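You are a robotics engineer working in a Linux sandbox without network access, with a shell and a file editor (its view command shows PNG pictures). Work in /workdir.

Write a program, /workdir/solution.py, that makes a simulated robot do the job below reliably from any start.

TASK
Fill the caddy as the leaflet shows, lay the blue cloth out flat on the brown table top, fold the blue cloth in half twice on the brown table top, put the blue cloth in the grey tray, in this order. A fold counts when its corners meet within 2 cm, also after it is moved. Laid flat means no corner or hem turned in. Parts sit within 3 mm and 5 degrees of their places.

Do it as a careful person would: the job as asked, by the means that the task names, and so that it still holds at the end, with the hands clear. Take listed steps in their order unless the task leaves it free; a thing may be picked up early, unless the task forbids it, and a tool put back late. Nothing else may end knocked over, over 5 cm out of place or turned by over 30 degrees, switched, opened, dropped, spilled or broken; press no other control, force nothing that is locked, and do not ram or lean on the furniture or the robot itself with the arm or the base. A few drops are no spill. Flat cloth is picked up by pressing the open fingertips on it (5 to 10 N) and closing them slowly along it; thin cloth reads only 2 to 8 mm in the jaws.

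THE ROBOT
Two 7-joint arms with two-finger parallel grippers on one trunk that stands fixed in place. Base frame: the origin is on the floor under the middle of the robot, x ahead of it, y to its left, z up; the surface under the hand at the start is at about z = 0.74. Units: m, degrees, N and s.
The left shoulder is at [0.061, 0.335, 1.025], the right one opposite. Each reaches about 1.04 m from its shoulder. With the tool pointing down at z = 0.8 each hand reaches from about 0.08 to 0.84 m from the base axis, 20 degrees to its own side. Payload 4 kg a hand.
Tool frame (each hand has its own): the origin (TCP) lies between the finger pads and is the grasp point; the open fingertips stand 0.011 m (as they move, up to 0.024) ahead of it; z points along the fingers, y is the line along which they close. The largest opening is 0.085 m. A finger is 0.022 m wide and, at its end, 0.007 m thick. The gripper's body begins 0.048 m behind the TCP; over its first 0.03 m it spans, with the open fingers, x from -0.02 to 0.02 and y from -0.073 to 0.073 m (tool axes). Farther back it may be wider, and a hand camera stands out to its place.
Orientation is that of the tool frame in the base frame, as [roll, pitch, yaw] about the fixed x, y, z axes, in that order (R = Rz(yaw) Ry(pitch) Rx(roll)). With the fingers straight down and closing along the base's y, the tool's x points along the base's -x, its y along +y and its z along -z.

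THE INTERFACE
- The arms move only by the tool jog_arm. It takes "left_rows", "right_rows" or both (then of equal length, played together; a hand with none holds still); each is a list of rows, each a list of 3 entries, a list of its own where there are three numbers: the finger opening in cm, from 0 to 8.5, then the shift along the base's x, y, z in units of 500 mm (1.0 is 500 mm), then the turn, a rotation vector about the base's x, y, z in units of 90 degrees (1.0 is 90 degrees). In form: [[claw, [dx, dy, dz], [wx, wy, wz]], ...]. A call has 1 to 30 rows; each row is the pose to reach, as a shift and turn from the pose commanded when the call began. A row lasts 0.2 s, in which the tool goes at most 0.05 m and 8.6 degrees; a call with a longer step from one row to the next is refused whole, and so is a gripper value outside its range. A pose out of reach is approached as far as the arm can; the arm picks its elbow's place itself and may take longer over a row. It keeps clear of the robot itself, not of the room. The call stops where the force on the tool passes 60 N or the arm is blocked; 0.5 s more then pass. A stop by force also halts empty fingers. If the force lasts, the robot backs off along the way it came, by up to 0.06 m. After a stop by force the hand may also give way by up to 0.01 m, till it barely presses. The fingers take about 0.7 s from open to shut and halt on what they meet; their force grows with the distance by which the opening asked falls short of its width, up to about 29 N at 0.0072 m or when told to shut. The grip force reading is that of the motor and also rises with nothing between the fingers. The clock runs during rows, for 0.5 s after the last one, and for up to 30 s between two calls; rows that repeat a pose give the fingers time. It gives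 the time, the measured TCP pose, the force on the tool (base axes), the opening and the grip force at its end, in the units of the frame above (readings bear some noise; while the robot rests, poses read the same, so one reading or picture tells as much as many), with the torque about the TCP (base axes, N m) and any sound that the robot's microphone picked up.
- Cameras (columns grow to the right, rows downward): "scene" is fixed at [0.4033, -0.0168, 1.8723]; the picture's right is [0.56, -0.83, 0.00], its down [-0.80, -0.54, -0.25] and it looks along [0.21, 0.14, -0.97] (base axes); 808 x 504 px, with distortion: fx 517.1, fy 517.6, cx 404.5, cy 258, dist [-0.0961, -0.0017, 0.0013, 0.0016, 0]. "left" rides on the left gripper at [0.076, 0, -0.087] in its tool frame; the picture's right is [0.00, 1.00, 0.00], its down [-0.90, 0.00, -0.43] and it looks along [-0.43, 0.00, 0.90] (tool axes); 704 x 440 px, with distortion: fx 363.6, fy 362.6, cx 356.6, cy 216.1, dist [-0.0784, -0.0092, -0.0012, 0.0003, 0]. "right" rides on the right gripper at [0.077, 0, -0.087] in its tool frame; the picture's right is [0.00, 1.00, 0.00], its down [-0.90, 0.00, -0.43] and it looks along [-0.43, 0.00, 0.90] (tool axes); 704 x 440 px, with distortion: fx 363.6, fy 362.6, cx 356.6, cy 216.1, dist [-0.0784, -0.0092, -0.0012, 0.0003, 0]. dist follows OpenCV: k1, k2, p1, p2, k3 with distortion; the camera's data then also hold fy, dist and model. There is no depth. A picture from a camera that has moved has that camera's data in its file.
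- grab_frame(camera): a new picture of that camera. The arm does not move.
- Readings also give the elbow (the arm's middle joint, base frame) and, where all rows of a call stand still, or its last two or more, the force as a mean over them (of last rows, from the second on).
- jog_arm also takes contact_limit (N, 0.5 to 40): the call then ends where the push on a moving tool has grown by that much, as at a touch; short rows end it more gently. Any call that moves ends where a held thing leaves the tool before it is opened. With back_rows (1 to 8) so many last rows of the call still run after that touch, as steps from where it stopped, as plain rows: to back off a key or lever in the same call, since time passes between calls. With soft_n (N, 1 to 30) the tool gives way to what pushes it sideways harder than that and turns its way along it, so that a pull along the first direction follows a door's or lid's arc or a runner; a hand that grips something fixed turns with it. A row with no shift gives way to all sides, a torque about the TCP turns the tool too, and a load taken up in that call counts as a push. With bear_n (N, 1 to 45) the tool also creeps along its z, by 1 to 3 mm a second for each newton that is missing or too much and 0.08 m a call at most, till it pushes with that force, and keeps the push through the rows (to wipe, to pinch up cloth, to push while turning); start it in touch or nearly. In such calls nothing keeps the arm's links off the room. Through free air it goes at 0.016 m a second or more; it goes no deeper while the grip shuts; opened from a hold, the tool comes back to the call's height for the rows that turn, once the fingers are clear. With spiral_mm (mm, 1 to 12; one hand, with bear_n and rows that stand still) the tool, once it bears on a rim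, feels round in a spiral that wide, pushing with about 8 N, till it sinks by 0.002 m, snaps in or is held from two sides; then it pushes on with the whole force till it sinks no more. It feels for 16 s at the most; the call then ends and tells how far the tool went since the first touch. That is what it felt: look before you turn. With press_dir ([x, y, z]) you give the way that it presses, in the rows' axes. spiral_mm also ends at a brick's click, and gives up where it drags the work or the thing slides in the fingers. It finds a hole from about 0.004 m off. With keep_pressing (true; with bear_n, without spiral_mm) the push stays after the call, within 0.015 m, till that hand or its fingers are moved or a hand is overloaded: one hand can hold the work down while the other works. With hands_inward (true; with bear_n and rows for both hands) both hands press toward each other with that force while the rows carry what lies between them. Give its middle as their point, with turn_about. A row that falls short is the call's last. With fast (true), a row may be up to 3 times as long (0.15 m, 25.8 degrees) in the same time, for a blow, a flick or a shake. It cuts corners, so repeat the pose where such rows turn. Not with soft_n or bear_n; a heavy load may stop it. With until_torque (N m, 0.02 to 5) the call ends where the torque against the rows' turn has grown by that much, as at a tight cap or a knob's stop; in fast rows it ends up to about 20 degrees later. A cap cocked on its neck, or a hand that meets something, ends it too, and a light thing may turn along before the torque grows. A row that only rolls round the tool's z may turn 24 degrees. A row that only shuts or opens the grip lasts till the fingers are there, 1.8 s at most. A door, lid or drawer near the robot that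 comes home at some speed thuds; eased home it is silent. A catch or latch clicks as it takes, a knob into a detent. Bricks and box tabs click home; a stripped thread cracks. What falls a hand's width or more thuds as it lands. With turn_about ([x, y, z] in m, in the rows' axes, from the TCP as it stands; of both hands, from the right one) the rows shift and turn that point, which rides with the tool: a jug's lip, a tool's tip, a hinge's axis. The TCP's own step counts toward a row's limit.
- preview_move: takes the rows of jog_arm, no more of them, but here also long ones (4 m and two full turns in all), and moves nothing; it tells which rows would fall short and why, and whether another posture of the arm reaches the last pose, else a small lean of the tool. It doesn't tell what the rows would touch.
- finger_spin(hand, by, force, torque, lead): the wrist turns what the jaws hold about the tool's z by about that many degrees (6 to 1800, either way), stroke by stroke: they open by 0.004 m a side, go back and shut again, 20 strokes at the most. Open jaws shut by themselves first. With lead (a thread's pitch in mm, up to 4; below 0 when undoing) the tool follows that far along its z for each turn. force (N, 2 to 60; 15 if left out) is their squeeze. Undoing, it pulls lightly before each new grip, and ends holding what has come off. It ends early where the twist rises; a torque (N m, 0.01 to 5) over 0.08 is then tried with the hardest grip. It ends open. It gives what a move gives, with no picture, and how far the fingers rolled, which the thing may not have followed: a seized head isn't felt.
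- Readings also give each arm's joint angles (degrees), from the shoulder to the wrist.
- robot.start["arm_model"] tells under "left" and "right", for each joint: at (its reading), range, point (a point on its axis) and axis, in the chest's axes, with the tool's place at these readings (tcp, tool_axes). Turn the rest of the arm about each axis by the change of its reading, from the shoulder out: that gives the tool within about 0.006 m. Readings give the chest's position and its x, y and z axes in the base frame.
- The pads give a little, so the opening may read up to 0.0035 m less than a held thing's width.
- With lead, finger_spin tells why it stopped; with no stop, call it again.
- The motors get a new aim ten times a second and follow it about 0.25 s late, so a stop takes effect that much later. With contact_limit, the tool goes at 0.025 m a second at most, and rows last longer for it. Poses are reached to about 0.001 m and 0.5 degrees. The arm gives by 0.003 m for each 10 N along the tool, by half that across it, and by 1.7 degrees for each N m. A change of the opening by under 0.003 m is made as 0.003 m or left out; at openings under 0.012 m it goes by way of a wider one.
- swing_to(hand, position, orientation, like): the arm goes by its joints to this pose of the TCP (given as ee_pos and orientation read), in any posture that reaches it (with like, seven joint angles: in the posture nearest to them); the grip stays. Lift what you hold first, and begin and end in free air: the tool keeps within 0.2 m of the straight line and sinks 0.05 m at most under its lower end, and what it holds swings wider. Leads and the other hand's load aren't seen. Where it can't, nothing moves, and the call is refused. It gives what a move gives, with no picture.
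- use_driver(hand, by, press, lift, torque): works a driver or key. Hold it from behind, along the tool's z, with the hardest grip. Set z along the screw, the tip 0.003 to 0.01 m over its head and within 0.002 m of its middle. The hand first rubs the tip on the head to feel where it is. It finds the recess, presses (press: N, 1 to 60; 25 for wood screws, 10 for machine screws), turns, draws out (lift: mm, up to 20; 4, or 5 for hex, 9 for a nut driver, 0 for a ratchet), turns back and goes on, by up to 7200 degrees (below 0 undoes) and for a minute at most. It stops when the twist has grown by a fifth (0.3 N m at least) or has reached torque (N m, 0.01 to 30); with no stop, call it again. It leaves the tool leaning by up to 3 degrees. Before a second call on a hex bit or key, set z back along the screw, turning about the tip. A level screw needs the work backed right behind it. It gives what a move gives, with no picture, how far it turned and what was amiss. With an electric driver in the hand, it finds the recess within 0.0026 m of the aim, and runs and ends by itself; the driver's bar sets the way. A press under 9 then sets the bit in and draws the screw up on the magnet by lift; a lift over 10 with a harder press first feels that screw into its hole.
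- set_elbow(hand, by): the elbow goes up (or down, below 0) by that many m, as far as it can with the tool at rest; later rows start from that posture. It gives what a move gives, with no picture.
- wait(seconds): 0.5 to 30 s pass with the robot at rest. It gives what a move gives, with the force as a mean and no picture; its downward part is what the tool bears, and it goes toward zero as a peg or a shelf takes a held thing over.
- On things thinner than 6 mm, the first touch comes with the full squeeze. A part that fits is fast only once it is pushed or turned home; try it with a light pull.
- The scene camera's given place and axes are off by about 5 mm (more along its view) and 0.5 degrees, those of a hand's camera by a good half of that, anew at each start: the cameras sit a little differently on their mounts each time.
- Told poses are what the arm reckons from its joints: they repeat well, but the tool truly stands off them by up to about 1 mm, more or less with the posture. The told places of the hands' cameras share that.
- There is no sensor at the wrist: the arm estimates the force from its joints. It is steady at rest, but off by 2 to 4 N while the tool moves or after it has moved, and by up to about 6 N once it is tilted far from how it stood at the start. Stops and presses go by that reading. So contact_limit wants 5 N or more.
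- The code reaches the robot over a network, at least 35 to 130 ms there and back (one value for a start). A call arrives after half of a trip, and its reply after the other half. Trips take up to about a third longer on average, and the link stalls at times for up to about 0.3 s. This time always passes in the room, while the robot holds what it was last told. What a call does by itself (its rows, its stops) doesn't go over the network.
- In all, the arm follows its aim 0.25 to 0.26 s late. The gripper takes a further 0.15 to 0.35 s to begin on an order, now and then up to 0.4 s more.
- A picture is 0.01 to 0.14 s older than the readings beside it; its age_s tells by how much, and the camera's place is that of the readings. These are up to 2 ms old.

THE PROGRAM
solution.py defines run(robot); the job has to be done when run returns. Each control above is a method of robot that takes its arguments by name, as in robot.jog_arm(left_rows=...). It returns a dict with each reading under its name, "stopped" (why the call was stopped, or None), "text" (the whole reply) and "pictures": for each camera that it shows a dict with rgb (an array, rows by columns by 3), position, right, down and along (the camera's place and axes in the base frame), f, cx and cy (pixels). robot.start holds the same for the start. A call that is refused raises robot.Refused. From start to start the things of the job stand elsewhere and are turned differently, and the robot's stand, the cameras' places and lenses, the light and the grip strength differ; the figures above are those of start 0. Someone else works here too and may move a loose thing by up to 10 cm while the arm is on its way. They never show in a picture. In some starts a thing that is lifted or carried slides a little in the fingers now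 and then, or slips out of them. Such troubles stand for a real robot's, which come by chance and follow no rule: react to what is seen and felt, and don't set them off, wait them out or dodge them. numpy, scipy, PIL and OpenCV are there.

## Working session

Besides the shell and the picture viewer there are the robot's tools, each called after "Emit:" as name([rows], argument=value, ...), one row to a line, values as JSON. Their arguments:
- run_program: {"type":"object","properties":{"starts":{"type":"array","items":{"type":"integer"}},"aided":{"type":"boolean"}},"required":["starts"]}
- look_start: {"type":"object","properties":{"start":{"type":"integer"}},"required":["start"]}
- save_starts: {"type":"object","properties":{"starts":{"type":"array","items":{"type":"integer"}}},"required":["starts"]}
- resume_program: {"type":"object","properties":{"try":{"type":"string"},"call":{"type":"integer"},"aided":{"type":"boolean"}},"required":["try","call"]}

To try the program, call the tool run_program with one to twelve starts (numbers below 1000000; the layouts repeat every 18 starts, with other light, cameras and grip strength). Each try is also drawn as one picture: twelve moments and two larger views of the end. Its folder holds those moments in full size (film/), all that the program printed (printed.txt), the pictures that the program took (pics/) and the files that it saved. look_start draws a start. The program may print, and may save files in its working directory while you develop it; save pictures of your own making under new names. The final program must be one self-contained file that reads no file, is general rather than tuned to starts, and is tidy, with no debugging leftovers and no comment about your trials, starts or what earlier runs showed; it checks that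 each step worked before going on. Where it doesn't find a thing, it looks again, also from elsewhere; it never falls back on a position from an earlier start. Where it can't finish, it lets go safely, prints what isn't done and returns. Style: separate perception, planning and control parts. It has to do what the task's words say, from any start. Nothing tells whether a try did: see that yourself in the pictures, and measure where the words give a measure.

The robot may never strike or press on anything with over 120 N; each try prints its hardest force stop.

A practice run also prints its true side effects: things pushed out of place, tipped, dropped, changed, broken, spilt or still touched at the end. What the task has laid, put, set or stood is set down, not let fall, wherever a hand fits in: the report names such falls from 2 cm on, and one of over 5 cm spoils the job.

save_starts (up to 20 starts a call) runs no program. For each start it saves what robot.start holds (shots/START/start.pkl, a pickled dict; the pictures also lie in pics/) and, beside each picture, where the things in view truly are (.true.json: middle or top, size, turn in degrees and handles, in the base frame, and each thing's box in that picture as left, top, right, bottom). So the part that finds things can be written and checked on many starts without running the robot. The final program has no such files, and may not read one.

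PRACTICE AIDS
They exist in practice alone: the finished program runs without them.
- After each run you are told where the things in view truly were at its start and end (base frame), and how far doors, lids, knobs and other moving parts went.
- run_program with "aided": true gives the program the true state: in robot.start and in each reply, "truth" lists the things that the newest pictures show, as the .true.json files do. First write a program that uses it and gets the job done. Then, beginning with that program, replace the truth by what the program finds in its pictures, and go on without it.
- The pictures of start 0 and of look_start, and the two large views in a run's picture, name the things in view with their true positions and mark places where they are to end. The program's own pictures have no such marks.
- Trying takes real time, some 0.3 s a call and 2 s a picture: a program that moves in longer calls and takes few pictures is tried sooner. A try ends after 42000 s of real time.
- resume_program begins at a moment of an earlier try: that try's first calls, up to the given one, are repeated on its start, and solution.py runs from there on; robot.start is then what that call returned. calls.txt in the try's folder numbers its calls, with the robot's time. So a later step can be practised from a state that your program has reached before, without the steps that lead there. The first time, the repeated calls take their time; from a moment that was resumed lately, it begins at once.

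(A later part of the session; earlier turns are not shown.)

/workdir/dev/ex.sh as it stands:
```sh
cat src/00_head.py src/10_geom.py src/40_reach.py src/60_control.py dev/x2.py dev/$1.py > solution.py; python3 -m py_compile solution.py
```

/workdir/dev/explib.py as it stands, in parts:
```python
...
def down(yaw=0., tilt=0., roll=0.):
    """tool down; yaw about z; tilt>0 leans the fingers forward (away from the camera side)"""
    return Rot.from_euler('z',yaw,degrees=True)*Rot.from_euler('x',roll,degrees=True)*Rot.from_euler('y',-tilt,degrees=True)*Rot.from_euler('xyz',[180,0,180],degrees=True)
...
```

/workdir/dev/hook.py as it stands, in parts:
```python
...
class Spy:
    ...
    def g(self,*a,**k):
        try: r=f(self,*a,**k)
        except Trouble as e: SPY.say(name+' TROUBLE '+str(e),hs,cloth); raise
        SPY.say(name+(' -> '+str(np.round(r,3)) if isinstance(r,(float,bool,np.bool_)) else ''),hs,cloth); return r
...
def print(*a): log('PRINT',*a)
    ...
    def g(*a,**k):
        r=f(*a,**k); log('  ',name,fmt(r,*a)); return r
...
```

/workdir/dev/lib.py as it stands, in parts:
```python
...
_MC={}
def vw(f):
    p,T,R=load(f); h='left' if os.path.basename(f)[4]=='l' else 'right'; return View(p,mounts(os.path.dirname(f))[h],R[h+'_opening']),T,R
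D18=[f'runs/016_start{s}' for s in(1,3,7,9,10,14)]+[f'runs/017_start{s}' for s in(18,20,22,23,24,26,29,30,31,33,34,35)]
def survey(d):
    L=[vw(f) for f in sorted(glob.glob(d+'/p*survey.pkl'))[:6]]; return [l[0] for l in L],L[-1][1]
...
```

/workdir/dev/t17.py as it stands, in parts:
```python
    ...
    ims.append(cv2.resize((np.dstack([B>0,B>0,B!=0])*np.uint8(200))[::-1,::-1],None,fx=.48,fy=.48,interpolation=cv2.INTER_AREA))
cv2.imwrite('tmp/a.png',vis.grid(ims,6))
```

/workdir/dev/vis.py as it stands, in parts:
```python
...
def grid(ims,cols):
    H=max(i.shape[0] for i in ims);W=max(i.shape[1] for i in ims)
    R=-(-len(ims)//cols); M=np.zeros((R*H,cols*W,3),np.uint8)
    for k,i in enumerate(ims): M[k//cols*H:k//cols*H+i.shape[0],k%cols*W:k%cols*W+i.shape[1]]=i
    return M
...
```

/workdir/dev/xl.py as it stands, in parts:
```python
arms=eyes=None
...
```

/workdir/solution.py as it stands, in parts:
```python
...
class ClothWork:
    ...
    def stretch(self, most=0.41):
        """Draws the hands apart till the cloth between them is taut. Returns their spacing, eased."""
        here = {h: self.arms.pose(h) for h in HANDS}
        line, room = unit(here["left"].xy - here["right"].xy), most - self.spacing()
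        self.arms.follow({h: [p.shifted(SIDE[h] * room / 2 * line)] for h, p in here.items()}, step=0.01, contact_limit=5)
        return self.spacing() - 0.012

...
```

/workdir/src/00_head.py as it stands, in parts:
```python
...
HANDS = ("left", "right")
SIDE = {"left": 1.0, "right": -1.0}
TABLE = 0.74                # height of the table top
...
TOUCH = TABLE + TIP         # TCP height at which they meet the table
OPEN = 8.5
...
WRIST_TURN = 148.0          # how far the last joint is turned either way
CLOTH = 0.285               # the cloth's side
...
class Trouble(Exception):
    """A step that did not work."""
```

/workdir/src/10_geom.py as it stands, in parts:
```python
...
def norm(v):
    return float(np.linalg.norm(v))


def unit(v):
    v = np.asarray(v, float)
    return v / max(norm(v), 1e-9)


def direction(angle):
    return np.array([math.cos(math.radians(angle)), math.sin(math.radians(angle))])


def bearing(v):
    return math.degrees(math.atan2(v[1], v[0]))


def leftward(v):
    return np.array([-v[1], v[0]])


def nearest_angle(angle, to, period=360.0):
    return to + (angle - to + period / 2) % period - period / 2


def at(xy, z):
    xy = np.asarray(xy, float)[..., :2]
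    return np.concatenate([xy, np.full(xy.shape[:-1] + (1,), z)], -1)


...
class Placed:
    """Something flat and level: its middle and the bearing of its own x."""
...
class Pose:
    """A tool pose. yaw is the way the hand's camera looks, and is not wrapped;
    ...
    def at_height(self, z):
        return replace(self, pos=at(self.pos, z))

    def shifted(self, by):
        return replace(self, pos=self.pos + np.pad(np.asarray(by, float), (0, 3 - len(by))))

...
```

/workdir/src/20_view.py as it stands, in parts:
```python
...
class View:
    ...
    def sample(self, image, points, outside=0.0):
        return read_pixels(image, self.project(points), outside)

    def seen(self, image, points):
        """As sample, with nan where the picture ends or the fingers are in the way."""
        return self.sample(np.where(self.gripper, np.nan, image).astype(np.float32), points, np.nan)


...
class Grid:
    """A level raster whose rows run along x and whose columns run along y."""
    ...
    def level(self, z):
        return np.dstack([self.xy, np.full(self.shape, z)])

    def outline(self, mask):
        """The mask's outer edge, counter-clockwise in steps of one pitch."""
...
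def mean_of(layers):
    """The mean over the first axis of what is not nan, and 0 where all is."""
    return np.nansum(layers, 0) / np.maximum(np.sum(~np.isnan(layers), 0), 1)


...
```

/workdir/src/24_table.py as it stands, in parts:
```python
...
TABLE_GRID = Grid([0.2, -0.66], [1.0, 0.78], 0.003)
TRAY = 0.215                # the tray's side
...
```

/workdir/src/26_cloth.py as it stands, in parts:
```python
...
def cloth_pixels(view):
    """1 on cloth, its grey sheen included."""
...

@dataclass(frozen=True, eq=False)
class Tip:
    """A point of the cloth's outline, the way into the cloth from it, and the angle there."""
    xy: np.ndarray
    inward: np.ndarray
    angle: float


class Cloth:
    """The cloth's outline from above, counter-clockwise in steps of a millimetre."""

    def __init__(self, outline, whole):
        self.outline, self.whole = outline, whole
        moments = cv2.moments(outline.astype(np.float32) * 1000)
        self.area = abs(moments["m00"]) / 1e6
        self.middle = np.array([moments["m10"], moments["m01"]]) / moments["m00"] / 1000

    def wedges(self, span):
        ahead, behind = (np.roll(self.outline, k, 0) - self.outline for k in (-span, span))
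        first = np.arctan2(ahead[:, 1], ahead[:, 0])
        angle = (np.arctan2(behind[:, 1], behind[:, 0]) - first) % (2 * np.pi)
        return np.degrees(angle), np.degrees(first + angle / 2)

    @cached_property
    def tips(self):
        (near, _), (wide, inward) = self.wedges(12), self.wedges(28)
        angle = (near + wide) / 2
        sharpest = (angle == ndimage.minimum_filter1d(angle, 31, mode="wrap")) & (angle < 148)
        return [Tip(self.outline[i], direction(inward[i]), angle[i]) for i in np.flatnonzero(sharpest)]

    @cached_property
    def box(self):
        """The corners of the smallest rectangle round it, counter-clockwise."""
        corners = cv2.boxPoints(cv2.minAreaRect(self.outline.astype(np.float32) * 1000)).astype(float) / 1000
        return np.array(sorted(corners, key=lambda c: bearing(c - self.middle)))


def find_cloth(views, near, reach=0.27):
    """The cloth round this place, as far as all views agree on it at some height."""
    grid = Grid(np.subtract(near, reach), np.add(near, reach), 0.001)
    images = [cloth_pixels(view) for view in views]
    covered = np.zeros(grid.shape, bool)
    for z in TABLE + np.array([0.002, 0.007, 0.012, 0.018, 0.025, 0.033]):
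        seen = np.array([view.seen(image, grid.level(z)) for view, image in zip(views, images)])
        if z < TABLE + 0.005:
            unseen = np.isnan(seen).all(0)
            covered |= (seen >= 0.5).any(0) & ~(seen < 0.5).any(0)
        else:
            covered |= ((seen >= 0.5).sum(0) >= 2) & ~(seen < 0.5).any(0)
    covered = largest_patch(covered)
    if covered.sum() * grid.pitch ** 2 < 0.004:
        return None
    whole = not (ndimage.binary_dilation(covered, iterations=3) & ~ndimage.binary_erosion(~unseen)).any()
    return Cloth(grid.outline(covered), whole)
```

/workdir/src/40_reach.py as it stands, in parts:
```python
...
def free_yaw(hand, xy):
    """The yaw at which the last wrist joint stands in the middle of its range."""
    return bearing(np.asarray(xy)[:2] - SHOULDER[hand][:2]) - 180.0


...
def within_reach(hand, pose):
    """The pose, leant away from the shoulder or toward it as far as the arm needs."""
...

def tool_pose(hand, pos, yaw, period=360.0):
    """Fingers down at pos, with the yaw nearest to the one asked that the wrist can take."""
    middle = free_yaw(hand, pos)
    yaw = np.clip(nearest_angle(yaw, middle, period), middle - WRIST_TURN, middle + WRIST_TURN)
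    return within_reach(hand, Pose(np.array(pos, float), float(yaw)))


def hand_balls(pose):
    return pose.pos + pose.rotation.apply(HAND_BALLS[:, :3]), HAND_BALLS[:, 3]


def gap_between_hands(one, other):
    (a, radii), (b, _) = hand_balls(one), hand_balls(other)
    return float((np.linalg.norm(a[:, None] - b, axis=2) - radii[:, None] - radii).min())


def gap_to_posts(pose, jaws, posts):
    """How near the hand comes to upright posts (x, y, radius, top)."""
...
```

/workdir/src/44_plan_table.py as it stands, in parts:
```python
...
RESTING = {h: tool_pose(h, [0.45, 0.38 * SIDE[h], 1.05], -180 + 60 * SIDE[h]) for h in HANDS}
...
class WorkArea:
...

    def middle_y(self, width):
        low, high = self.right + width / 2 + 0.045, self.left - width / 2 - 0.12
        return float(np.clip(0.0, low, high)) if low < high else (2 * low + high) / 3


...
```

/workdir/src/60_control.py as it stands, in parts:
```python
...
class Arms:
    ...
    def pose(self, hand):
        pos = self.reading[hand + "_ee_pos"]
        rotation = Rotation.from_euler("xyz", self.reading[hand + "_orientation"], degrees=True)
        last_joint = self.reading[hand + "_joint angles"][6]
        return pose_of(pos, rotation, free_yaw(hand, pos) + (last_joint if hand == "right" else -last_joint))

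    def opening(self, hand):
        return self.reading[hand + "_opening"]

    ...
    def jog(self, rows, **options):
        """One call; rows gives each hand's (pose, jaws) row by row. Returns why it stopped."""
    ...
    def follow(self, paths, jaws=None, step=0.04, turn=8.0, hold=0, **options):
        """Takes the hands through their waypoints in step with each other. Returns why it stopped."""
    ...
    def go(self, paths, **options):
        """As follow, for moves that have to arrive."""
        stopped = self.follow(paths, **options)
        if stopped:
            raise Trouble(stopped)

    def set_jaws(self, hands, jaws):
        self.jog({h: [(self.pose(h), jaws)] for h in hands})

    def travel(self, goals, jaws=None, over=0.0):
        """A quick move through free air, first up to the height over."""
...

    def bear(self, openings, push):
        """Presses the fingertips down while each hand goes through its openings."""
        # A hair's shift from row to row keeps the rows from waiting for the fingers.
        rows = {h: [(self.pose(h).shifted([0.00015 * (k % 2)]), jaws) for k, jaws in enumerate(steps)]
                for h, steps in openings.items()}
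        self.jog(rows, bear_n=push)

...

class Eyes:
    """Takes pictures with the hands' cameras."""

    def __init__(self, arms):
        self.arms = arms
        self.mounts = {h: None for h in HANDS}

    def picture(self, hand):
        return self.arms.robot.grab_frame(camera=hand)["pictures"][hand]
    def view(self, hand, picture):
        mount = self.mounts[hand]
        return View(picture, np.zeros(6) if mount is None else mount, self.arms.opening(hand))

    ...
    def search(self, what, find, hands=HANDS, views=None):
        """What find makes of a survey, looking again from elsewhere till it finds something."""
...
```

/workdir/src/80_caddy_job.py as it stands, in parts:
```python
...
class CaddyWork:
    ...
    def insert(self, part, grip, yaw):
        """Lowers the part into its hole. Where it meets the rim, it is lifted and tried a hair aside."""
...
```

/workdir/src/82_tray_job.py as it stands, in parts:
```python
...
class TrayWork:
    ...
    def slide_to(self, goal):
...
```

```bash
cd /workdir; cp -r src tmp/src_v1; python3 - <<'E'
import re
s=open('src/26_cloth.py').read()
a=s.index('@dataclass(frozen=True, eq=False)\nclass Tip'); b=s.index('def find_cloth')
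s=s[:a]+'''@dataclass(frozen=True, eq=False)
class Tip:
    """A corner of the cloth's outline, the way into the cloth from it, the angle there, and how far
    the outline stays short of it. It is clean where two straight stretches meet in it."""
    xy: np.ndarray
    inward: np.ndarray
    angle: float
    gap: float
    clean: bool


class Cloth:
    """The cloth's outline from above, counter-clockwise in steps of a millimetre."""

    def __init__(self, outline, whole):
        self.outline, self.whole = outline, whole
        moments = cv2.moments(outline.astype(np.float32) * 1000)
        self.share = abs(moments["m00"]) / 1e6 / CLOTH ** 2
        self.middle = np.array([moments["m10"], moments["m01"]]) / moments["m00"] / 1000

    def nearest(self, xy):
        return int(np.argmin(np.linalg.norm(self.outline - xy, axis=1)))

    def depth(self, xy):
        """How far inside the outline this point lies."""
        return cv2.pointPolygonTest(self.outline.astype(np.float32) * 1000, tuple(1000 * np.asarray(xy)), True) / 1000

    def wedges(self, span):
        ahead, behind = (np.roll(self.outline, k, 0) - self.outline for k in (-span, span))
        first = np.arctan2(ahead[:, 1], ahead[:, 0])
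        angle = (np.arctan2(behind[:, 1], behind[:, 0]) - first) % (2 * np.pi)
        return np.degrees(angle), np.degrees(first + angle / 2)

    def meeting(self, index, length):
        """Where the stretches of outline on either side of this place would meet."""
        points, ways, crooked = [], [], 0.0
        for side in (1, -1):
            stretch = self.outline.take(index + side * np.arange(20, length), 0, mode="wrap")
            way, point = cv2.fitLine(np.float32(stretch * 1000), cv2.DIST_HUBER, 1.5, 0.01, 0.001).reshape(2, 2).astype(float)
            points.append(point / 1000)
            ways.append(way * np.sign(way @ (stretch[-1] - stretch[0])))
            crooked = max(crooked, np.percentile(np.abs((stretch - points[-1]) @ leftward(way)), 90))
        xy = points[0] + ways[0] * np.linalg.lstsq(np.column_stack([ways[0], -ways[1]]), points[1] - points[0], rcond=None)[0][0]
        angle = (bearing(ways[1]) - bearing(ways[0])) % 360
        clean = crooked < 0.0035 and 70 < angle < 110 and norm(xy - self.outline[index]) < 0.025
        return Tip(xy, direction(bearing(ways[0]) + angle / 2), angle, -self.depth(xy), clean)

    @cached_property
    def tips(self):
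        (near, _), (wide, inward) = self.wedges(12), self.wedges(28)
        angle = (near + wide) / 2
        tips = []
        for i in np.flatnonzero((angle == ndimage.minimum_filter1d(angle, 31, mode="wrap")) & (angle < 148)):
            tip, way = self.meeting(i, 75), direction(inward[i])
            tips.append(tip if tip.clean else Tip(self.outline[i] - 0.005 * way, way, angle[i], 0.005, False))
        return tips

    @cached_property
    def corners(self):
        """The four corners of a cloth that lies about square, counter-clockwise."""
        box = cv2.boxPoints(cv2.minAreaRect(self.outline.astype(np.float32) * 1000)).astype(float) / 1000
        return [self.meeting(self.nearest(xy), 105) for xy in sorted(box, key=lambda xy: bearing(xy - self.middle))]

    @cached_property
    def sides(self):
        """The corners' places in pairs, one pair for each side."""
        return [(self.corners[k].xy, self.corners[(k + 1) % 4].xy) for k in range(4)]

    @cached_property
    def lengths(self):
        return np.array([norm(b - a) for a, b in self.sides])

    @cached_property
    def hem_middles(self):
        """Where the outline crosses each side's halfway line."""
        return np.array([self.outline[self.nearest((a + b) / 2)] for a, b in self.sides])

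    def swerve(self, a, b):
        """How far the outline strays from the straight line between two of its corners."""
        return max(abs(self.depth(xy)) for xy in np.linspace(a, b, 16)[2:-2])

    @cached_property
    def triangle(self):
        """The two ends and the apex, if it lies doubled along a diagonal, else None."""
        hull = cv2.convexHull(self.outline.astype(np.float32))[:, 0].astype(float)
        spans = np.linalg.norm(hull[:, None] - hull, axis=2)
        a, b = hull[list(np.unravel_index(np.argmax(spans), spans.shape))]
        heights = np.abs((hull - a) @ leftward(unit(b - a)))
        filled = self.share * CLOTH ** 2 / (spans.max() * heights.max() / 2)
        doubled = spans.max() > 1.15 * CLOTH and heights.max() > 0.52 * CLOTH and filled < 1.42 and self.share < 0.66
        return (a, b, hull[np.argmax(heights)]) if doubled else None


def find_heap(views, grid):
    """The middle of the broadest blue patch, or None if none is broad enough to be the cloth."""
    blue = mean_of(np.array([view.seen(cloth_pixels(view), grid.level(TABLE + 0.01)) for view in views])) > 0.6
    breadth = ndimage.distance_transform_edt(blue) * grid.pitch
    labels, _ = ndimage.label(blue)
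    return grid.xy[labels == labels.ravel()[np.argmax(breadth)]].mean(0) if breadth.max() > 0.034 else None


'''+s[b:]
open('src/26_cloth.py','w').write(s)

s=open('src/40_reach.py').read()
a=s.index('def tool_pose'); b=s.index('def hand_balls')
s=s[:a]+'''def turned_pose(hand, pos, yaw):
    """Fingers down at pos, turned toward this yaw as far as the wrist goes."""
    middle = free_yaw(hand, pos)
    return within_reach(hand, Pose(np.array(pos, float), float(np.clip(yaw, middle - WRIST_TURN, middle + WRIST_TURN))))


def tool_pose(hand, pos, yaw, period=360.0):
    """As turned_pose, for a yaw that may be reached either way round."""
    return turned_pose(hand, pos, nearest_angle(yaw, free_yaw(hand, pos), period))


'''+s[b:]
open('src/40_reach.py','w').write(s)

s=open('src/60_control.py').read()
a=s.index('    def bear(self'); b=s.index('class Eyes')
s=s[:a]+'''    def bear(self, slides, openings, push):
        """Presses the fingertips down, then goes through these openings while each hand slides so far."""
        openings = [openings[0]] * 2 + list(openings)
        shares = [0.0] * 2 + list(np.linspace(0, 1, len(openings) - 2))
        # A hair's shift from row to row keeps the rows from waiting for the fingers.
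        self.jog({h: [(self.pose(h).shifted(share * np.asarray(slide) + [0.00015 * (k % 2), 0]), jaws)
                      for k, (share, jaws) in enumerate(zip(shares, openings))] for h, slide in slides.items()}, bear_n=push)

    def rise(self, hands, by):
        return self.follow({h: [self.pose(h).shifted([0, 0, by])] for h in hands}, step=0.025)


'''+s[b:]
open('src/60_control.py','w').write(s)
E
cat > src/46_plan_cloth.py <<'E'
# ---------------------------------------------------------------- planning: the cloth

FULL_DROP, HALF_DROP = CLOTH - 0.022, CLOTH / 2 - 0.017    # how far cloth hangs below the fingertips


@dataclass(frozen=True, eq=False)
class Hold:
    """How the hands take the cloth and lay it down. pinches are their poses when they take it, from this opening
    and with this push, sliding toward each other by slack. When they lay it, they have these yaws,
    line is the bearing from the right hand to the left, and way is the bearing in which they draw it."""
    pinches: dict
    yaws: dict
    line: float
    way: float
    jaws: float = 3.8
    push: float = 8.0
    slack: float = 0.0

    def poses(self, middle, width, z):
        return {h: turned_pose(h, at(middle + SIDE[h] * width / 2 * direction(self.line), z), yaw) for h, yaw in self.yaws.items()}


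def pinch_spot(tip):
    """Far enough in from the tip that there is cloth under both fingers."""
    narrow = 0.026 / math.tan(math.radians(min(tip.angle, 90) / 2)) - 0.006
    return tip.xy + tip.inward * float(np.clip(max(narrow, tip.gap + 0.016), 0.024, 0.039))


def tip_cost(tip, let_go, missed):
    """Low for a tip that is likely a true corner. What was let go of last is less so than what hung from it."""
    cost = max(0.0, tip.angle - 96) / 25 + 0.3 * (not tip.clean) + max(0.0, tip.gap - 0.012) * 50
    cost += 0.4 * any(norm(tip.xy - xy) < 0.06 for xy in let_go)
    return cost + 0.6 * sum(norm(tip.xy - xy) < 0.05 for xy in missed)


def corner_holds(tips, cloth, posts):
    """The ways to take these two tips, one in each hand, each with its cost."""
    for (left, right), flips in itertools.product(itertools.permutations(tips), itertools.product((0, 180), repeat=2)):
        line = nearest_angle(bearing(left.xy - right.xy), 90)
        if abs(line - 90) > 115:
            continue
        outward = 1.0 if ((left.xy + right.xy) / 2 - cloth.middle) @ direction(line - 90) > 0 else -1.0
        pinches, yaws, cost = {}, {}, abs(line - 90) / 180
        for hand, tip, flip in zip(HANDS, (left, right), flips):
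            pinches[hand] = tool_pose(hand, at(pinch_spot(tip), TOUCH), bearing(tip.inward) + flip)
            carried = pinches[hand].yaw + 90 - line
            yaws[hand] = nearest_angle(bearing([-outward, -SIDE[hand]]) + flip, carried)
            laid = turned_pose(hand, [0.48 + 0.13 * outward, SIDE[hand] * 0.12 - 0.12, TOUCH], yaws[hand])
            askew = abs(nearest_angle(pinches[hand].yaw - bearing(tip.inward) - flip, 0)) + abs(laid.yaw - yaws[hand])
            cost += askew / 30 + ((yaws[hand] - carried) / 100) ** 2 + norm(pinches[hand].lean) / 12 + flip / 1800
        if gap_between_hands(*pinches.values()) > 0.03 and all(gap_to_posts(p, 4, posts) > 0.006 for p in pinches.values()):
            yield cost, Hold(pinches, yaws, 90.0, 90 - 90 * outward, slack=0.014)


def plan_spreading(cloth, posts, let_go, missed):
    """The hold most likely to have two neighbouring corners, or None."""
    options = []
    for a, b in itertools.combinations(cloth.tips, 2):
        apart = norm(a.xy - b.xy)
        if 0.12 < apart < CLOTH + 0.035:
            cost = 4 * abs(CLOTH - apart) + tip_cost(a, let_go, missed) + tip_cost(b, let_go, missed)
            options += [(cost + 0.4 * effort, hold) for effort, hold in corner_holds((a, b), cloth, posts)]
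    return min(options, key=lambda option: option[0], default=(0, None))[1]


def plan_trailing(cloth, posts, let_go, missed):
    """The right hand alone on one tip, to draw the cloth out along the table. None if no tip can be taken."""
    options = []
    for tip, flip in itertools.product(cloth.tips, (0, 180)):
        pinch = tool_pose("right", at(pinch_spot(tip), TOUCH), bearing(tip.inward) + flip)
        askew = abs(nearest_angle(pinch.yaw - bearing(tip.inward) - flip, 0))
        if gap_to_posts(pinch, 4, posts) > 0.006:
            cost = tip_cost(tip, let_go, missed) + askew / 60 + norm(pinch.lean) / 30
            options.append((cost, Hold({"right": pinch}, {"right": -90.0 - flip}, 0.0, 90.0)))
    return min(options, key=lambda option: option[0], default=(0, None))[1]


def plan_opening(crease, free_edge):
    """One hand's pinch on the upper layer of a doubled cloth, and its path over the crease.
    crease is a point of the fold and free_edge the point of the outline opposite it."""
    out = unit(free_edge - crease)
    radius = 0.57 * norm(free_edge - crease)
    arc = [at(crease + out * radius * math.cos(turn), TOUCH + 0.012 + 0.7 * radius * math.sin(turn)) for turn in np.linspace(0, np.pi, 7)]
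    arc.append(at(crease - out * (radius + 0.025), TOUCH + 0.008))
    hand = "left" if crease[1] > 0.05 else "right"
    pinch = tool_pose(hand, at(arc[0], TOUCH), bearing(out) + 90, 180)
    return Hold({hand: pinch}, {}, 0.0, bearing(-out), jaws=3.5, push=6.0), {hand: [turned_pose(hand, p, pinch.yaw) for p in arc]}


def across_middle(cloth, line):
    """The middles of the two opposite sides whose line lies nearest to this bearing: (right, left) seen along it."""
    middles = cloth.hem_middles
    k = min(range(4), key=lambda k: abs(nearest_angle(bearing(middles[k - 2] - middles[k]) - line, 0)))
    return middles[k], middles[k - 2]


def plan_first_fold(cloth):
    """The hands take the middles of two opposite hems, and turn to lay the fold along x."""
    right, left = across_middle(cloth, 80)
    along = unit(left - right)
    pinches = {h: tool_pose(h, at(xy - SIDE[h] * 0.015 * along, TOUCH), bearing(along) - 180) for h, xy in zip(HANDS, (left, right))}
    return Hold(pinches, {h: -180.0 for h in HANDS}, 0.0, 90.0)


def plan_second_fold(cloth, aside):
    """The left hand takes the middle of the first fold and the right hand both hems opposite it."""
    right, left = across_middle(cloth, 90)
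    along = unit(left - right)
    spots = {"left": left - 0.019 * along, "right": right + 0.009 * along}
    pinches = {h: tool_pose(h, at(xy + aside * leftward(along), TOUCH), bearing(-SIDE[h] * along)) for h, xy in spots.items()}
    return Hold(pinches, {"left": -90.0, "right": -270.0}, 90.0, 0.0, jaws=5.0, push=10.0, slack=0.002)


def plan_drawing_in(cloth, tray, inset):
    """The right hand's pinch on the middle of the last fold, and its low path over the tray's rim."""
    near, far = across_middle(cloth, 0)
    way = unit(far - near)
    pinch = tool_pose("right", at(far - inset * way, TOUCH), bearing(way) - 90)
    yaw = nearest_angle(tray.yaw, 0, 90)
    end = tray.xy + (norm(far - near) / 2 + 0.002 - inset) * direction(yaw)
    stations = [(pinch.xy + 0.015 * way, 0.035), (pinch.xy + 0.03 * way, 0.06), (end - 0.08 * direction(yaw), 0.06),
                (end - 0.02 * direction(yaw), 0.03), (end, 0.01)]
    path = [turned_pose("right", at(xy, TOUCH + z), yaw - 90) for xy, z in stations]
    return Hold({"right": pinch}, {}, 0.0, yaw, jaws=4.6, push=10.0), {"right": path}


def carrying_path(hold, start, middle, width, z):
    """From the hands' poses straight up, then across and round with the cloth hanging between them."""
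    span = start.get("left", start["right"]).xy - start["right"].xy
    first_middle, first_line = start["right"].xy + span / 2, nearest_angle(bearing(span), hold.line)
    end = hold.poses(middle, width, z)
    path = {h: [] for h in start}
    for share, height in ((0, 0.5), (0.02, 0.9), (0.2, 1), (0.4, 1), (0.6, 1), (0.8, 1), (1, 1)):
        centre = first_middle + share * (middle - first_middle)
        half = (norm(span) + share * (width - norm(span))) / 2
        for h in start:
            xy = centre + SIDE[h] * half * direction(first_line + share * (hold.line - first_line))
            path[h].append(turned_pose(h, at(xy, TOUCH + height * (z - TOUCH)), start[h].yaw + share * (end[h].yaw - start[h].yaw)))
    return path


def laying_stations(hold, end, drop):
    """The (middle, z) down and along which a cloth that hangs so far trails out flat behind the hands."""
    return [(end - back * direction(hold.way), TOUCH + z) for back, z in
            ((drop + 0.07, drop + 0.02), (drop + 0.045, drop - 0.005), (drop - 0.005, drop - 0.04), (0.045, 0.017), (0, 0.004))]


def paths_through(hold, stations, width):
    poses = [hold.poses(middle, width, z) for middle, z in stations]
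    return {h: [p[h] for p in poses] for h in hold.yaws}


def cloth_view_poses(xy):
    return {h: tool_pose(h, at([xy[0], xy[1] + SIDE[h] * 0.13], 1.06), -90 * SIDE[h]) for h in HANDS}


E
cat > src/86_cloth_job.py <<'E'
# ---------------------------------------------------------------- the job: the cloth

class ClothHands:
    """The single moves with the cloth: looking at it, pinching it up, laying it and letting it go."""

    def __init__(self, arms, eyes, area, whereabouts):
        self.arms, self.eyes, self.area = arms, eyes, area
        self.whereabouts = np.asarray(whereabouts, float)

    def look(self):
        cloth = None
        for _ in range(4):
            self.arms.travel(cloth_view_poses(self.whereabouts), OPEN, over=0.9)
            cloth = find_cloth([self.eyes.look(h) for h in HANDS], self.whereabouts)
            self.whereabouts = cloth.middle if cloth else self.eyes.search("cloth", lambda seen: find_heap(seen, TABLE_GRID))
            if cloth and cloth.whole:
                break
        if cloth is None:
            raise Trouble("the cloth is not to be seen")
        return cloth

    def held(self):
        return [h for h in HANDS if self.arms.jaws[h] == 0 and self.arms.opening(h) > 0.0011]

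    def span(self):
        return self.arms.pose("left").xy - self.arms.pose("right").xy

    def take(self, hold):
        """Presses the open fingertips on the cloth and closes them along it. Returns the hands that have it."""
        self.arms.travel({h: RESTING[h] for h in HANDS if h not in hold.pinches} | {h: p.at_height(0.81) for h, p in hold.pinches.items()},
                         hold.jaws, over=0.89)
        self.arms.follow({h: [p.at_height(TOUCH + 0.004)] for h, p in hold.pinches.items()}, step=0.015)
        slides = {h: -SIDE[h] * hold.slack * unit(self.span()) for h in hold.pinches}
        self.arms.bear(slides, np.linspace(hold.jaws, 0, round(hold.jaws) + 1), hold.push)
        self.arms.rise(hold.pinches, 0.014)
        return self.held()

    def smooth_out(self, slides, jaws=4.0):
        """Sets the pinches down and draws them flat by opening the fingers on them."""
        self.arms.follow({h: [self.arms.pose(h).at_height(TOUCH + 0.004)] for h in slides}, step=0.012)
        self.arms.bear(slides, np.linspace(0, jaws, 4), 5.0)
        self.arms.rise(slides, 0.05)

    def undo(self, hold):
        self.smooth_out({h: SIDE[h] * hold.slack * unit(self.span()) for h in hold.pinches}, hold.jaws)

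    def release(self, hands, jaws=1.8):
        self.arms.set_jaws(hands, jaws)
        self.arms.rise(hands, 0.05)

    def lift(self, hold, middle, width, z):
        self.arms.go(carrying_path(hold, {h: self.arms.pose(h) for h in hold.pinches}, middle, width, z))

    def stretch(self, most=0.41):
        """Draws the hands apart till the cloth between them is taut. Returns their spacing, eased."""
        room = (most - norm(self.span())) / 2 * unit(self.span())
        self.arms.follow({h: [self.arms.pose(h).shifted(SIDE[h] * room)] for h in HANDS}, step=0.01, contact_limit=5)
        if len(self.held()) < 2:
            raise Trouble("it slipped out of the fingers")
        return norm(self.span()) - 0.012

    def lay(self, hold, end, width, drop):
        stations = laying_stations(hold, end, drop)
        self.arms.go(paths_through(hold, stations[:1], width), step=0.03)
        self.arms.go(paths_through(hold, stations[1:], width), step=0.025)
        self.whereabouts = end - direction(hold.way) * drop / 2

    def set_down(self):
        """After a mishap: lays what is still held toward the middle of the work area."""
        holding = self.held()
        for hand in set(HANDS) - set(holding):
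            self.arms.follow({hand: [self.arms.pose(hand).at_height(max(0.9, self.arms.pose(hand).pos[2])), RESTING[hand]]})
        if holding:
            here = np.mean([self.arms.pose(h).xy for h in holding], 0)
            self.whereabouts = self.area.middle(CLOTH)
            shift = self.whereabouts - here + 0.07 * unit(self.whereabouts - here)
            self.arms.follow({h: [turned_pose(h, at(self.arms.pose(h).xy + shift, TOUCH + 0.012), self.arms.pose(h).yaw)]
                              for h in holding}, step=0.025)
            self.release(holding, 4.0)


class Spreading:
    """Brings the cloth from any state to lying flat."""

    def __init__(self, hands, posts):
        self.hands, self.area, self.posts = hands, hands.area, posts
        self.let_go, self.missed, self.poor, self.opened = [], [], 0, False

    def lay_flat(self):
        for _ in range(MOST):
            cloth = self.hands.look()
            if lies_flat(cloth):
                return cloth
            try:
                self.improve(cloth)
            except Trouble as trouble:
                print(f"cloth: {trouble}; looking again")
                self.hands.set_down()
        raise Trouble("the cloth does not come to lie flat")

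    def improve(self, cloth):
        if cloth.triangle and not self.opened:
            a, b, apex = cloth.triangle
            crease = a + unit(b - a) * (unit(b - a) @ (apex - a)) + 0.008 * unit(apex - (a + b) / 2)
            self.opened = self.open_out(crease, apex)
            return
        hold = plan_spreading(cloth, self.posts, self.let_go, self.missed) if self.poor < 3 else None
        hold = hold or plan_trailing(cloth, self.posts, self.let_go, self.missed)
        if hold is None:
            raise Trouble("no corner of it can be taken")
        got = self.hands.take(hold)
        if len(got) < len(hold.pinches):
            self.missed += [pinch.xy for h, pinch in hold.pinches.items() if h not in got]
            self.hands.undo(hold)
            return
        (self.hang_and_lay if len(got) == 2 else self.draw_out)(hold)
        self.poor = self.poor + 1 if cloth.share < 0.6 and len(got) == 2 else 0
        self.let_go, self.missed, self.opened = [self.hands.arms.pose(h).xy for h in got], [], False

    def open_out(self, crease, free_edge):
        hold, path = plan_opening(crease, free_edge)
        if not self.hands.take(hold):
            self.hands.undo(hold)
            return False
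        self.hands.arms.go(path, step=0.03)
        self.hands.release(hold.pinches, 3.0)
        self.hands.whereabouts = (2 * crease + free_edge) / 3
        return True

    def hang_and_lay(self, hold):
        width = max(0.17, norm(self.hands.span()) - 0.006)
        self.hands.lift(hold, self.area.middle(CLOTH + 0.05), width, TOUCH + FULL_DROP + 0.02)
        width, way = self.hands.stretch(), direction(hold.way)
        drop, ahead = (FULL_DROP, 0.115) if width < CLOTH + 0.02 else (0.19, 0.03)
        self.hands.lay(hold, self.area.middle(width + 0.04) + [0.007 * way[0], 0] + ahead * way, width, drop)
        self.finish(hold, way)

    def finish(self, hold, way):
        self.hands.smooth_out({h: hold.slack * (way + SIDE[h] * direction(hold.line)) for h in HANDS})

    def draw_out(self, hold):
        end, drop = np.array([self.area.middle(CLOTH)[0], self.area.left - 0.075]), 0.36
        middle, z = laying_stations(hold, end, drop)[0]
        self.hands.lift(hold, middle, 0.0, z)
        self.hands.lay(hold, end, 0.0, drop)
        self.hands.smooth_out({"right": 0.015 * direction(hold.way)})


class Folding:
    """Folds the flat cloth by lifting it along its middle and laying it down doubled, and puts it in the tray."""

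    def __init__(self, hands, tray):
        self.hands, self.arms, self.area, self.tray = hands, hands.arms, hands.area, tray

    def fold(self, hold, end):
        width = norm(self.hands.span())
        middle, z = laying_stations(hold, end, HALF_DROP)[0]
        self.hands.lift(hold, middle, width, z)
        self.hands.lay(hold, end, width, HALF_DROP)
        self.hands.release(HANDS)
        return self.hands.look()

    def take_middle(self, plan, cloth):
        for attempt in range(4):
            hold = plan(cloth, (0, 0.004, -0.004, 0)[attempt])
            if len(self.hands.take(hold)) == 2 and max(self.arms.opening(h) for h in HANDS) < 0.007:
                return hold
            self.hands.undo(hold)
            cloth = self.hands.look()
        raise Trouble("its middle can't be pinched up")

    def first(self, cloth):
        hold = self.take_middle(lambda seen, _: plan_first_fold(seen), cloth)
        return self.fold(hold, np.array([self.area.middle(CLOTH)[0], min(self.area.left - 0.05, 0.03)]))

    def second(self, cloth):
        hold = self.take_middle(plan_second_fold, cloth)
        return self.fold(hold, np.array([self.area.near + 0.185, min(self.area.left - 0.135, -0.1)]))

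    def into_tray(self, cloth):
        near, far = across_middle(cloth, 0)
        self.tray.slide_to(Placed(far + [0.042 + TRAY / 2, 0], 0.0))
        cloth = self.hands.look()
        hold, path = plan_drawing_in(cloth, self.tray.place, 0.012)
        if not self.hands.take(hold):
            raise Trouble("it can't be pinched up")
        self.arms.go(path, step=0.02)
        self.hands.release(hold.pinches, 2.5)
        self.hands.whereabouts = self.tray.place.xy
        return self.hands.look()


E
python3 - <<'E'
s=open('/workdir/src/44_plan_table.py').read()
s=s.replace('''    def middle_y(self, width):
        low, high = self.right + width / 2 + 0.045, self.left - width / 2 - 0.12
        return float(np.clip(0.0, low, high)) if low < high else (2 * low + high) / 3
''','''    def middle(self, width):
        """Where to lay a cloth of this width, with room for the hands beside it."""
        low, high = self.right + width / 2 + 0.045, self.left - width / 2 - 0.1
        return np.array([self.near + 0.155, np.clip(0.0, low, high) if low < high else (2 * low + high) / 3])
''')
open('/workdir/src/44_plan_table.py','w').write(s)
s=open('/workdir/src/26_cloth.py').read()
s=s.replace('def find_heap','''def lies_flat(cloth):
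    """Whether the outline is the whole square, with no corner or hem turned in."""
    return (cloth.share > 0.92 and cloth.lengths.min() > CLOTH - 0.016 and all(c.gap < 0.014 and abs(c.angle - 90) < 12 for c in cloth.corners)
            and max(cloth.swerve(*side) for side in cloth.sides) < 0.012)


def find_heap''')
open('/workdir/src/26_cloth.py','w').write(s)
E
cat > tmp/t.py <<'E'
exec(open('/workdir/dev/lib.py').read())
def show(d,a,b):
    (va,T,_),(vb,T,_)=vw(a),vw(b); t=T['blue cloth']; c=find_cloth([va,vb],t['centre'][:2])
    print(a[5:22],f"true {t['lies_open']} share {c.share:.2f} tri {c.triangle is not None}",(c.lengths*1e3).round(),[(round(k.gap*1e3),round(k.angle)) for k in c.corners],[round(c.swerve(*s)*1e3) for s in c.sides],lies_flat(c))
    tc=np.array(t['own_corners'])
    if c.share>.8: print('   ',[((k.xy-tc[np.argmin(np.linalg.norm(tc[:,:2]-k.xy,axis=1)),:2])*1e3).round().tolist() for k in c.corners])
    h=plan_spreading(c,[],[],[])
    if h: print('    hold',[(int(np.argmin(np.linalg.norm(tc[:,:2]-p.xy,axis=1))),round(np.linalg.norm(tc[:,:2]-p.xy,axis=1).min()*1e3),round(p.yaw),round(h.yaws[k])) for k,p in h.pinches.items()],h.way)
for d in ['runs/016_start%d'%k for k in(1,3,7,9,10,14)]:
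    fs=sorted(glob.glob(d+'/p*look.pkl'))
    for a,b in zip(fs[::2],fs[1::2]): show(d,a,b)
_MC['runs/021_start17']=None
mounts=lambda d:{h:np.zeros(6) for h in HANDS}
fs=sorted(glob.glob('runs/021_start17/p*look.pkl'))
for a,b in zip(fs[::2],fs[1::2]): show('',a,b)
E
python3 tmp/t.py
```

```text
016_start1/p018l_ true 0.31 share 0.32 tri False [299. 179. 187.  87.] [(85, 169), (10, 130), (20, 85), (-1, 76)] [60, 23, 12, 74] False
    hold [(3, 32, -110, -135), (2, 25, -293, -225)] 0.0
016_start1/p031l_ true 0.54 share 0.57 tri True [284. 346. 318. 202.] [(-1, 186), (56, 29), (5, 93), (28, 41)] [27, 11, 4, 8] False
    hold [(1, 19, -179, -135), (2, 19, -268, -225)] 0.0
016_start3/p018l_ true 0.22 share 0.22 tri False [ 38. 255. 166. 195.] [(-9, 97), (26, 41), (53, 48), (1, 85)] [21, 28, 33, 41] False
    hold [(3, 32, -99, -135), (2, 23, -209, -225)] 0.0
016_start3/p035l_ true 0.28 share 0.30 tri False [109. 270.  54. 309.] [(4, 53), (2, 168), (53, 50), (0, 88)] [4, 37, 46, 41] False
    hold [(3, 19, -156, -135), (2, 40, -276, -225)] 0.0
016_start3/p045l_ true 0.28 share 0.28 tri False [140. 259.  66. 316.] [(18, 39), (-1, 173), (66, 41), (0, 82)] [4, 37, 57, 33] False
    hold [(3, 20, -155, -135), (2, 42, -264, -225)] 0.0
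016_start3/p055l_ true 0.28 share 0.29 tri False [459. 823.  61. 322.] [(20, 40), (474, 181), (61, 43), (0, 81)] [413, 366, 53, 32] False
    hold [(3, 20, -152, -135), (2, 36, -259, -225)] 0.0
016_start3/p068l_ true 0.36 share 0.38 tri False [165. 267. 163. 184.] [(-5, 200), (29, 24), (1, 101), (4, 116)] [8, 29, 10, 50] False
    hold [(1, 21, -183, -135), (2, 38, -296, -225)] 0.0
016_start3/p081l_ true 0.44 share 0.45 tri False [208. 141. 269. 223.] [(-1, 200), (-1, 53), (1, 140), (28, 55)] [13, 3, 20, 12] False
    hold [(0, 33, -176, -225), (3, 16, -277, -315)] 180.0
016_start7/p018l_ true 0.23 share 0.24 tri False [144. 156. 153.  96.] [(13, 114), (0, 80), (6, 97), (-2, 90)] [13, 19, 9, 8] False
    hold [(0, 32, -371, -405), (2, 20, -249, -315)] 180.0
016_start7/p031l_ true 0.45 share 0.48 tri True [143. 279.  79. 430.] [(-6, 48), (1, 177), (0, 183), (40, 31)] [4, 71, 29, 4] False
    hold [(0, 21, -263, -315), (3, 19, -179, -225)] 0.0
016_start7/p041l_ true 0.46 share 0.47 tri True [ 91. 420. 108. 433.] [(13, 47), (102, 180), (0, 184), (38, 31)] [90, 58, 23, 7] False
    hold [(0, 24, -266, -315), (3, 20, -177, -225)] 0.0
016_start7/p056l_ true 0.85 share 0.89 tri False [260. 265. 247. 289.] [(13, 87), (2, 97), (-3, 89), (1, 106)] [3, 5, 3, 16] False
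    [[-11.0, -13.0], [15.0, -19.0], [-9.0, -13.0], [-17.0, 2.0]]
    hold [(0, 39, -137, -135), (3, 5, -218, -225)] 0.0
016_start7/p069l_ true 0.83 share 0.89 tri False [235. 275. 279. 290.] [(10, 90), (-4, 105), (2, 76), (0, 93)] [3, 10, 2, 7] False
    [[-9.0, -11.0], [26.0, 3.0], [-1.0, -4.0], [2.0, -3.0]]
    hold [(1, 27, -222, -225), (2, 12, -126, -135)] 180.0
016_start9/p018l_ true 0.26 share 0.27 tri False [206. 196. 189.  22.] [(3, 147), (20, 73), (17, 72), (-1, 87)] [34, 8, 10, 9] False
    hold [(3, 48, -129, -135), (2, 32, -285, -225)] 0.0
016_start9/p031l_ true 0.44 share 0.46 tri True [124. 242. 140. 438.] [(39, 30), (0, 179), (-1, 183), (3, 36)] [23, 72, 6, 15] False
    hold [(0, 35, -257, -315), (1, 23, -180, -225)] 0.0
016_start9/p041l_ true 0.44 share 0.46 tri True [141. 502.  45. 407.] [(23, 37), (162, 179), (0, 174), (-6, 46)] [143, 102, 5, 8] False
    hold [(0, 39, -249, -315), (3, 19, -179, -225)] 0.0
016_start9/p051l_ true 0.45 share 0.45 tri True [529. 284.  79. 404.] [(19, 38), (238, 181), (0, 174), (-1, 47)] [167, 207, 2, 4] False
    hold [(0, 39, -241, -315), (3, 12, -183, -225)] 0.0
016_start10/p018l true 0.19 share 0.20 tri False [177. 227. 153.  46.] [(3, 134), (21, 40), (41, 53), (-9, 115)] [18, 25, 22, 7] False
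    hold [(3, 48, -107, -135), (2, 19, -229, -225)] 0.0
016_start14/p018l true 0.25 share 0.25 tri False [ 51. 189. 156. 205.] [(-2, 89), (49, 57), (0, 109), (0, 82)] [42, 32, 15, 26] False
    hold [(3, 12, -119, -135), (2, 23, -243, -225)] 0.0
021_start17/p002l true 0.94 share 0.99 tri False [283. 285. 279. 275.] [(5, 96), (11, 88), (-2, 91), (5, 99)] [3, 3, 5, 8] True
    [[9.0, 1.0], [22.0, -8.0], [2.0, -2.0], [9.0, 9.0]]
    hold [(0, 25, -130, -135), (1, 10, -220, -225)] 0.0
021_start17/p018l true 0.49 share 0.51 tri False [300. 137. 287. 142.] [(4, 93), (7, 88), (6, 94), (2, 90)] [6, 7, 2, 4] False
    hold [(3, 124, -228, -315), (1, 112, -133, -225)] 0.0
```

```bash
cd /workdir; cat > tmp/t.py <<'E'
exec(open('/workdir/dev/lib.py').read()); sys.path.insert(0,'dev'); import vis
ims=[]
for d in D18:
    V,T=survey(d); c0=find_heap(V,TABLE_GRID); c=find_cloth(V,c0); tc=np.array(T['blue cloth']['own_corners'])
    half,res=.13,.0013; g=Grid(c0-half,c0+half,res); v=V[2]; im=np.ascontiguousarray(v.sample(v.rgb,g.level(0.75))[::-1,::-1,::-1].astype(np.uint8))
    px=lambda q:(int((c0[1]+half-q[1])/res),int((c0[0]+half-q[0])/res))
    for q in c.outline[::6]: cv2.circle(im,px(q),0,(255,255,255),-1)
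    for k in c.tips:
        if k.angle<125: cv2.putText(im,str(int(k.angle))+'c'*int(k.clean),tuple(np.add(px(k.xy-0.008*k.inward),(-8,3))),0,0.33,(0,255,0),1)
    for k,q in enumerate(tc): cv2.putText(im,str(k),tuple(np.add(px(q),(-3,4))),0,0.38,(0,0,255),1)
    h=plan_spreading(c,[],[],[])
    if h:
        for p in h.pinches.values(): cv2.circle(im,px(p.xy),5,(0,255,255),1)
    cv2.putText(im,d[-2:],(2,10),0,0.38,(0,255,255),1); ims.append(im)
cv2.imwrite('tmp/a.png',vis.grid(ims,6))
E
python3 tmp/t.py
```

```text
(no output)
```

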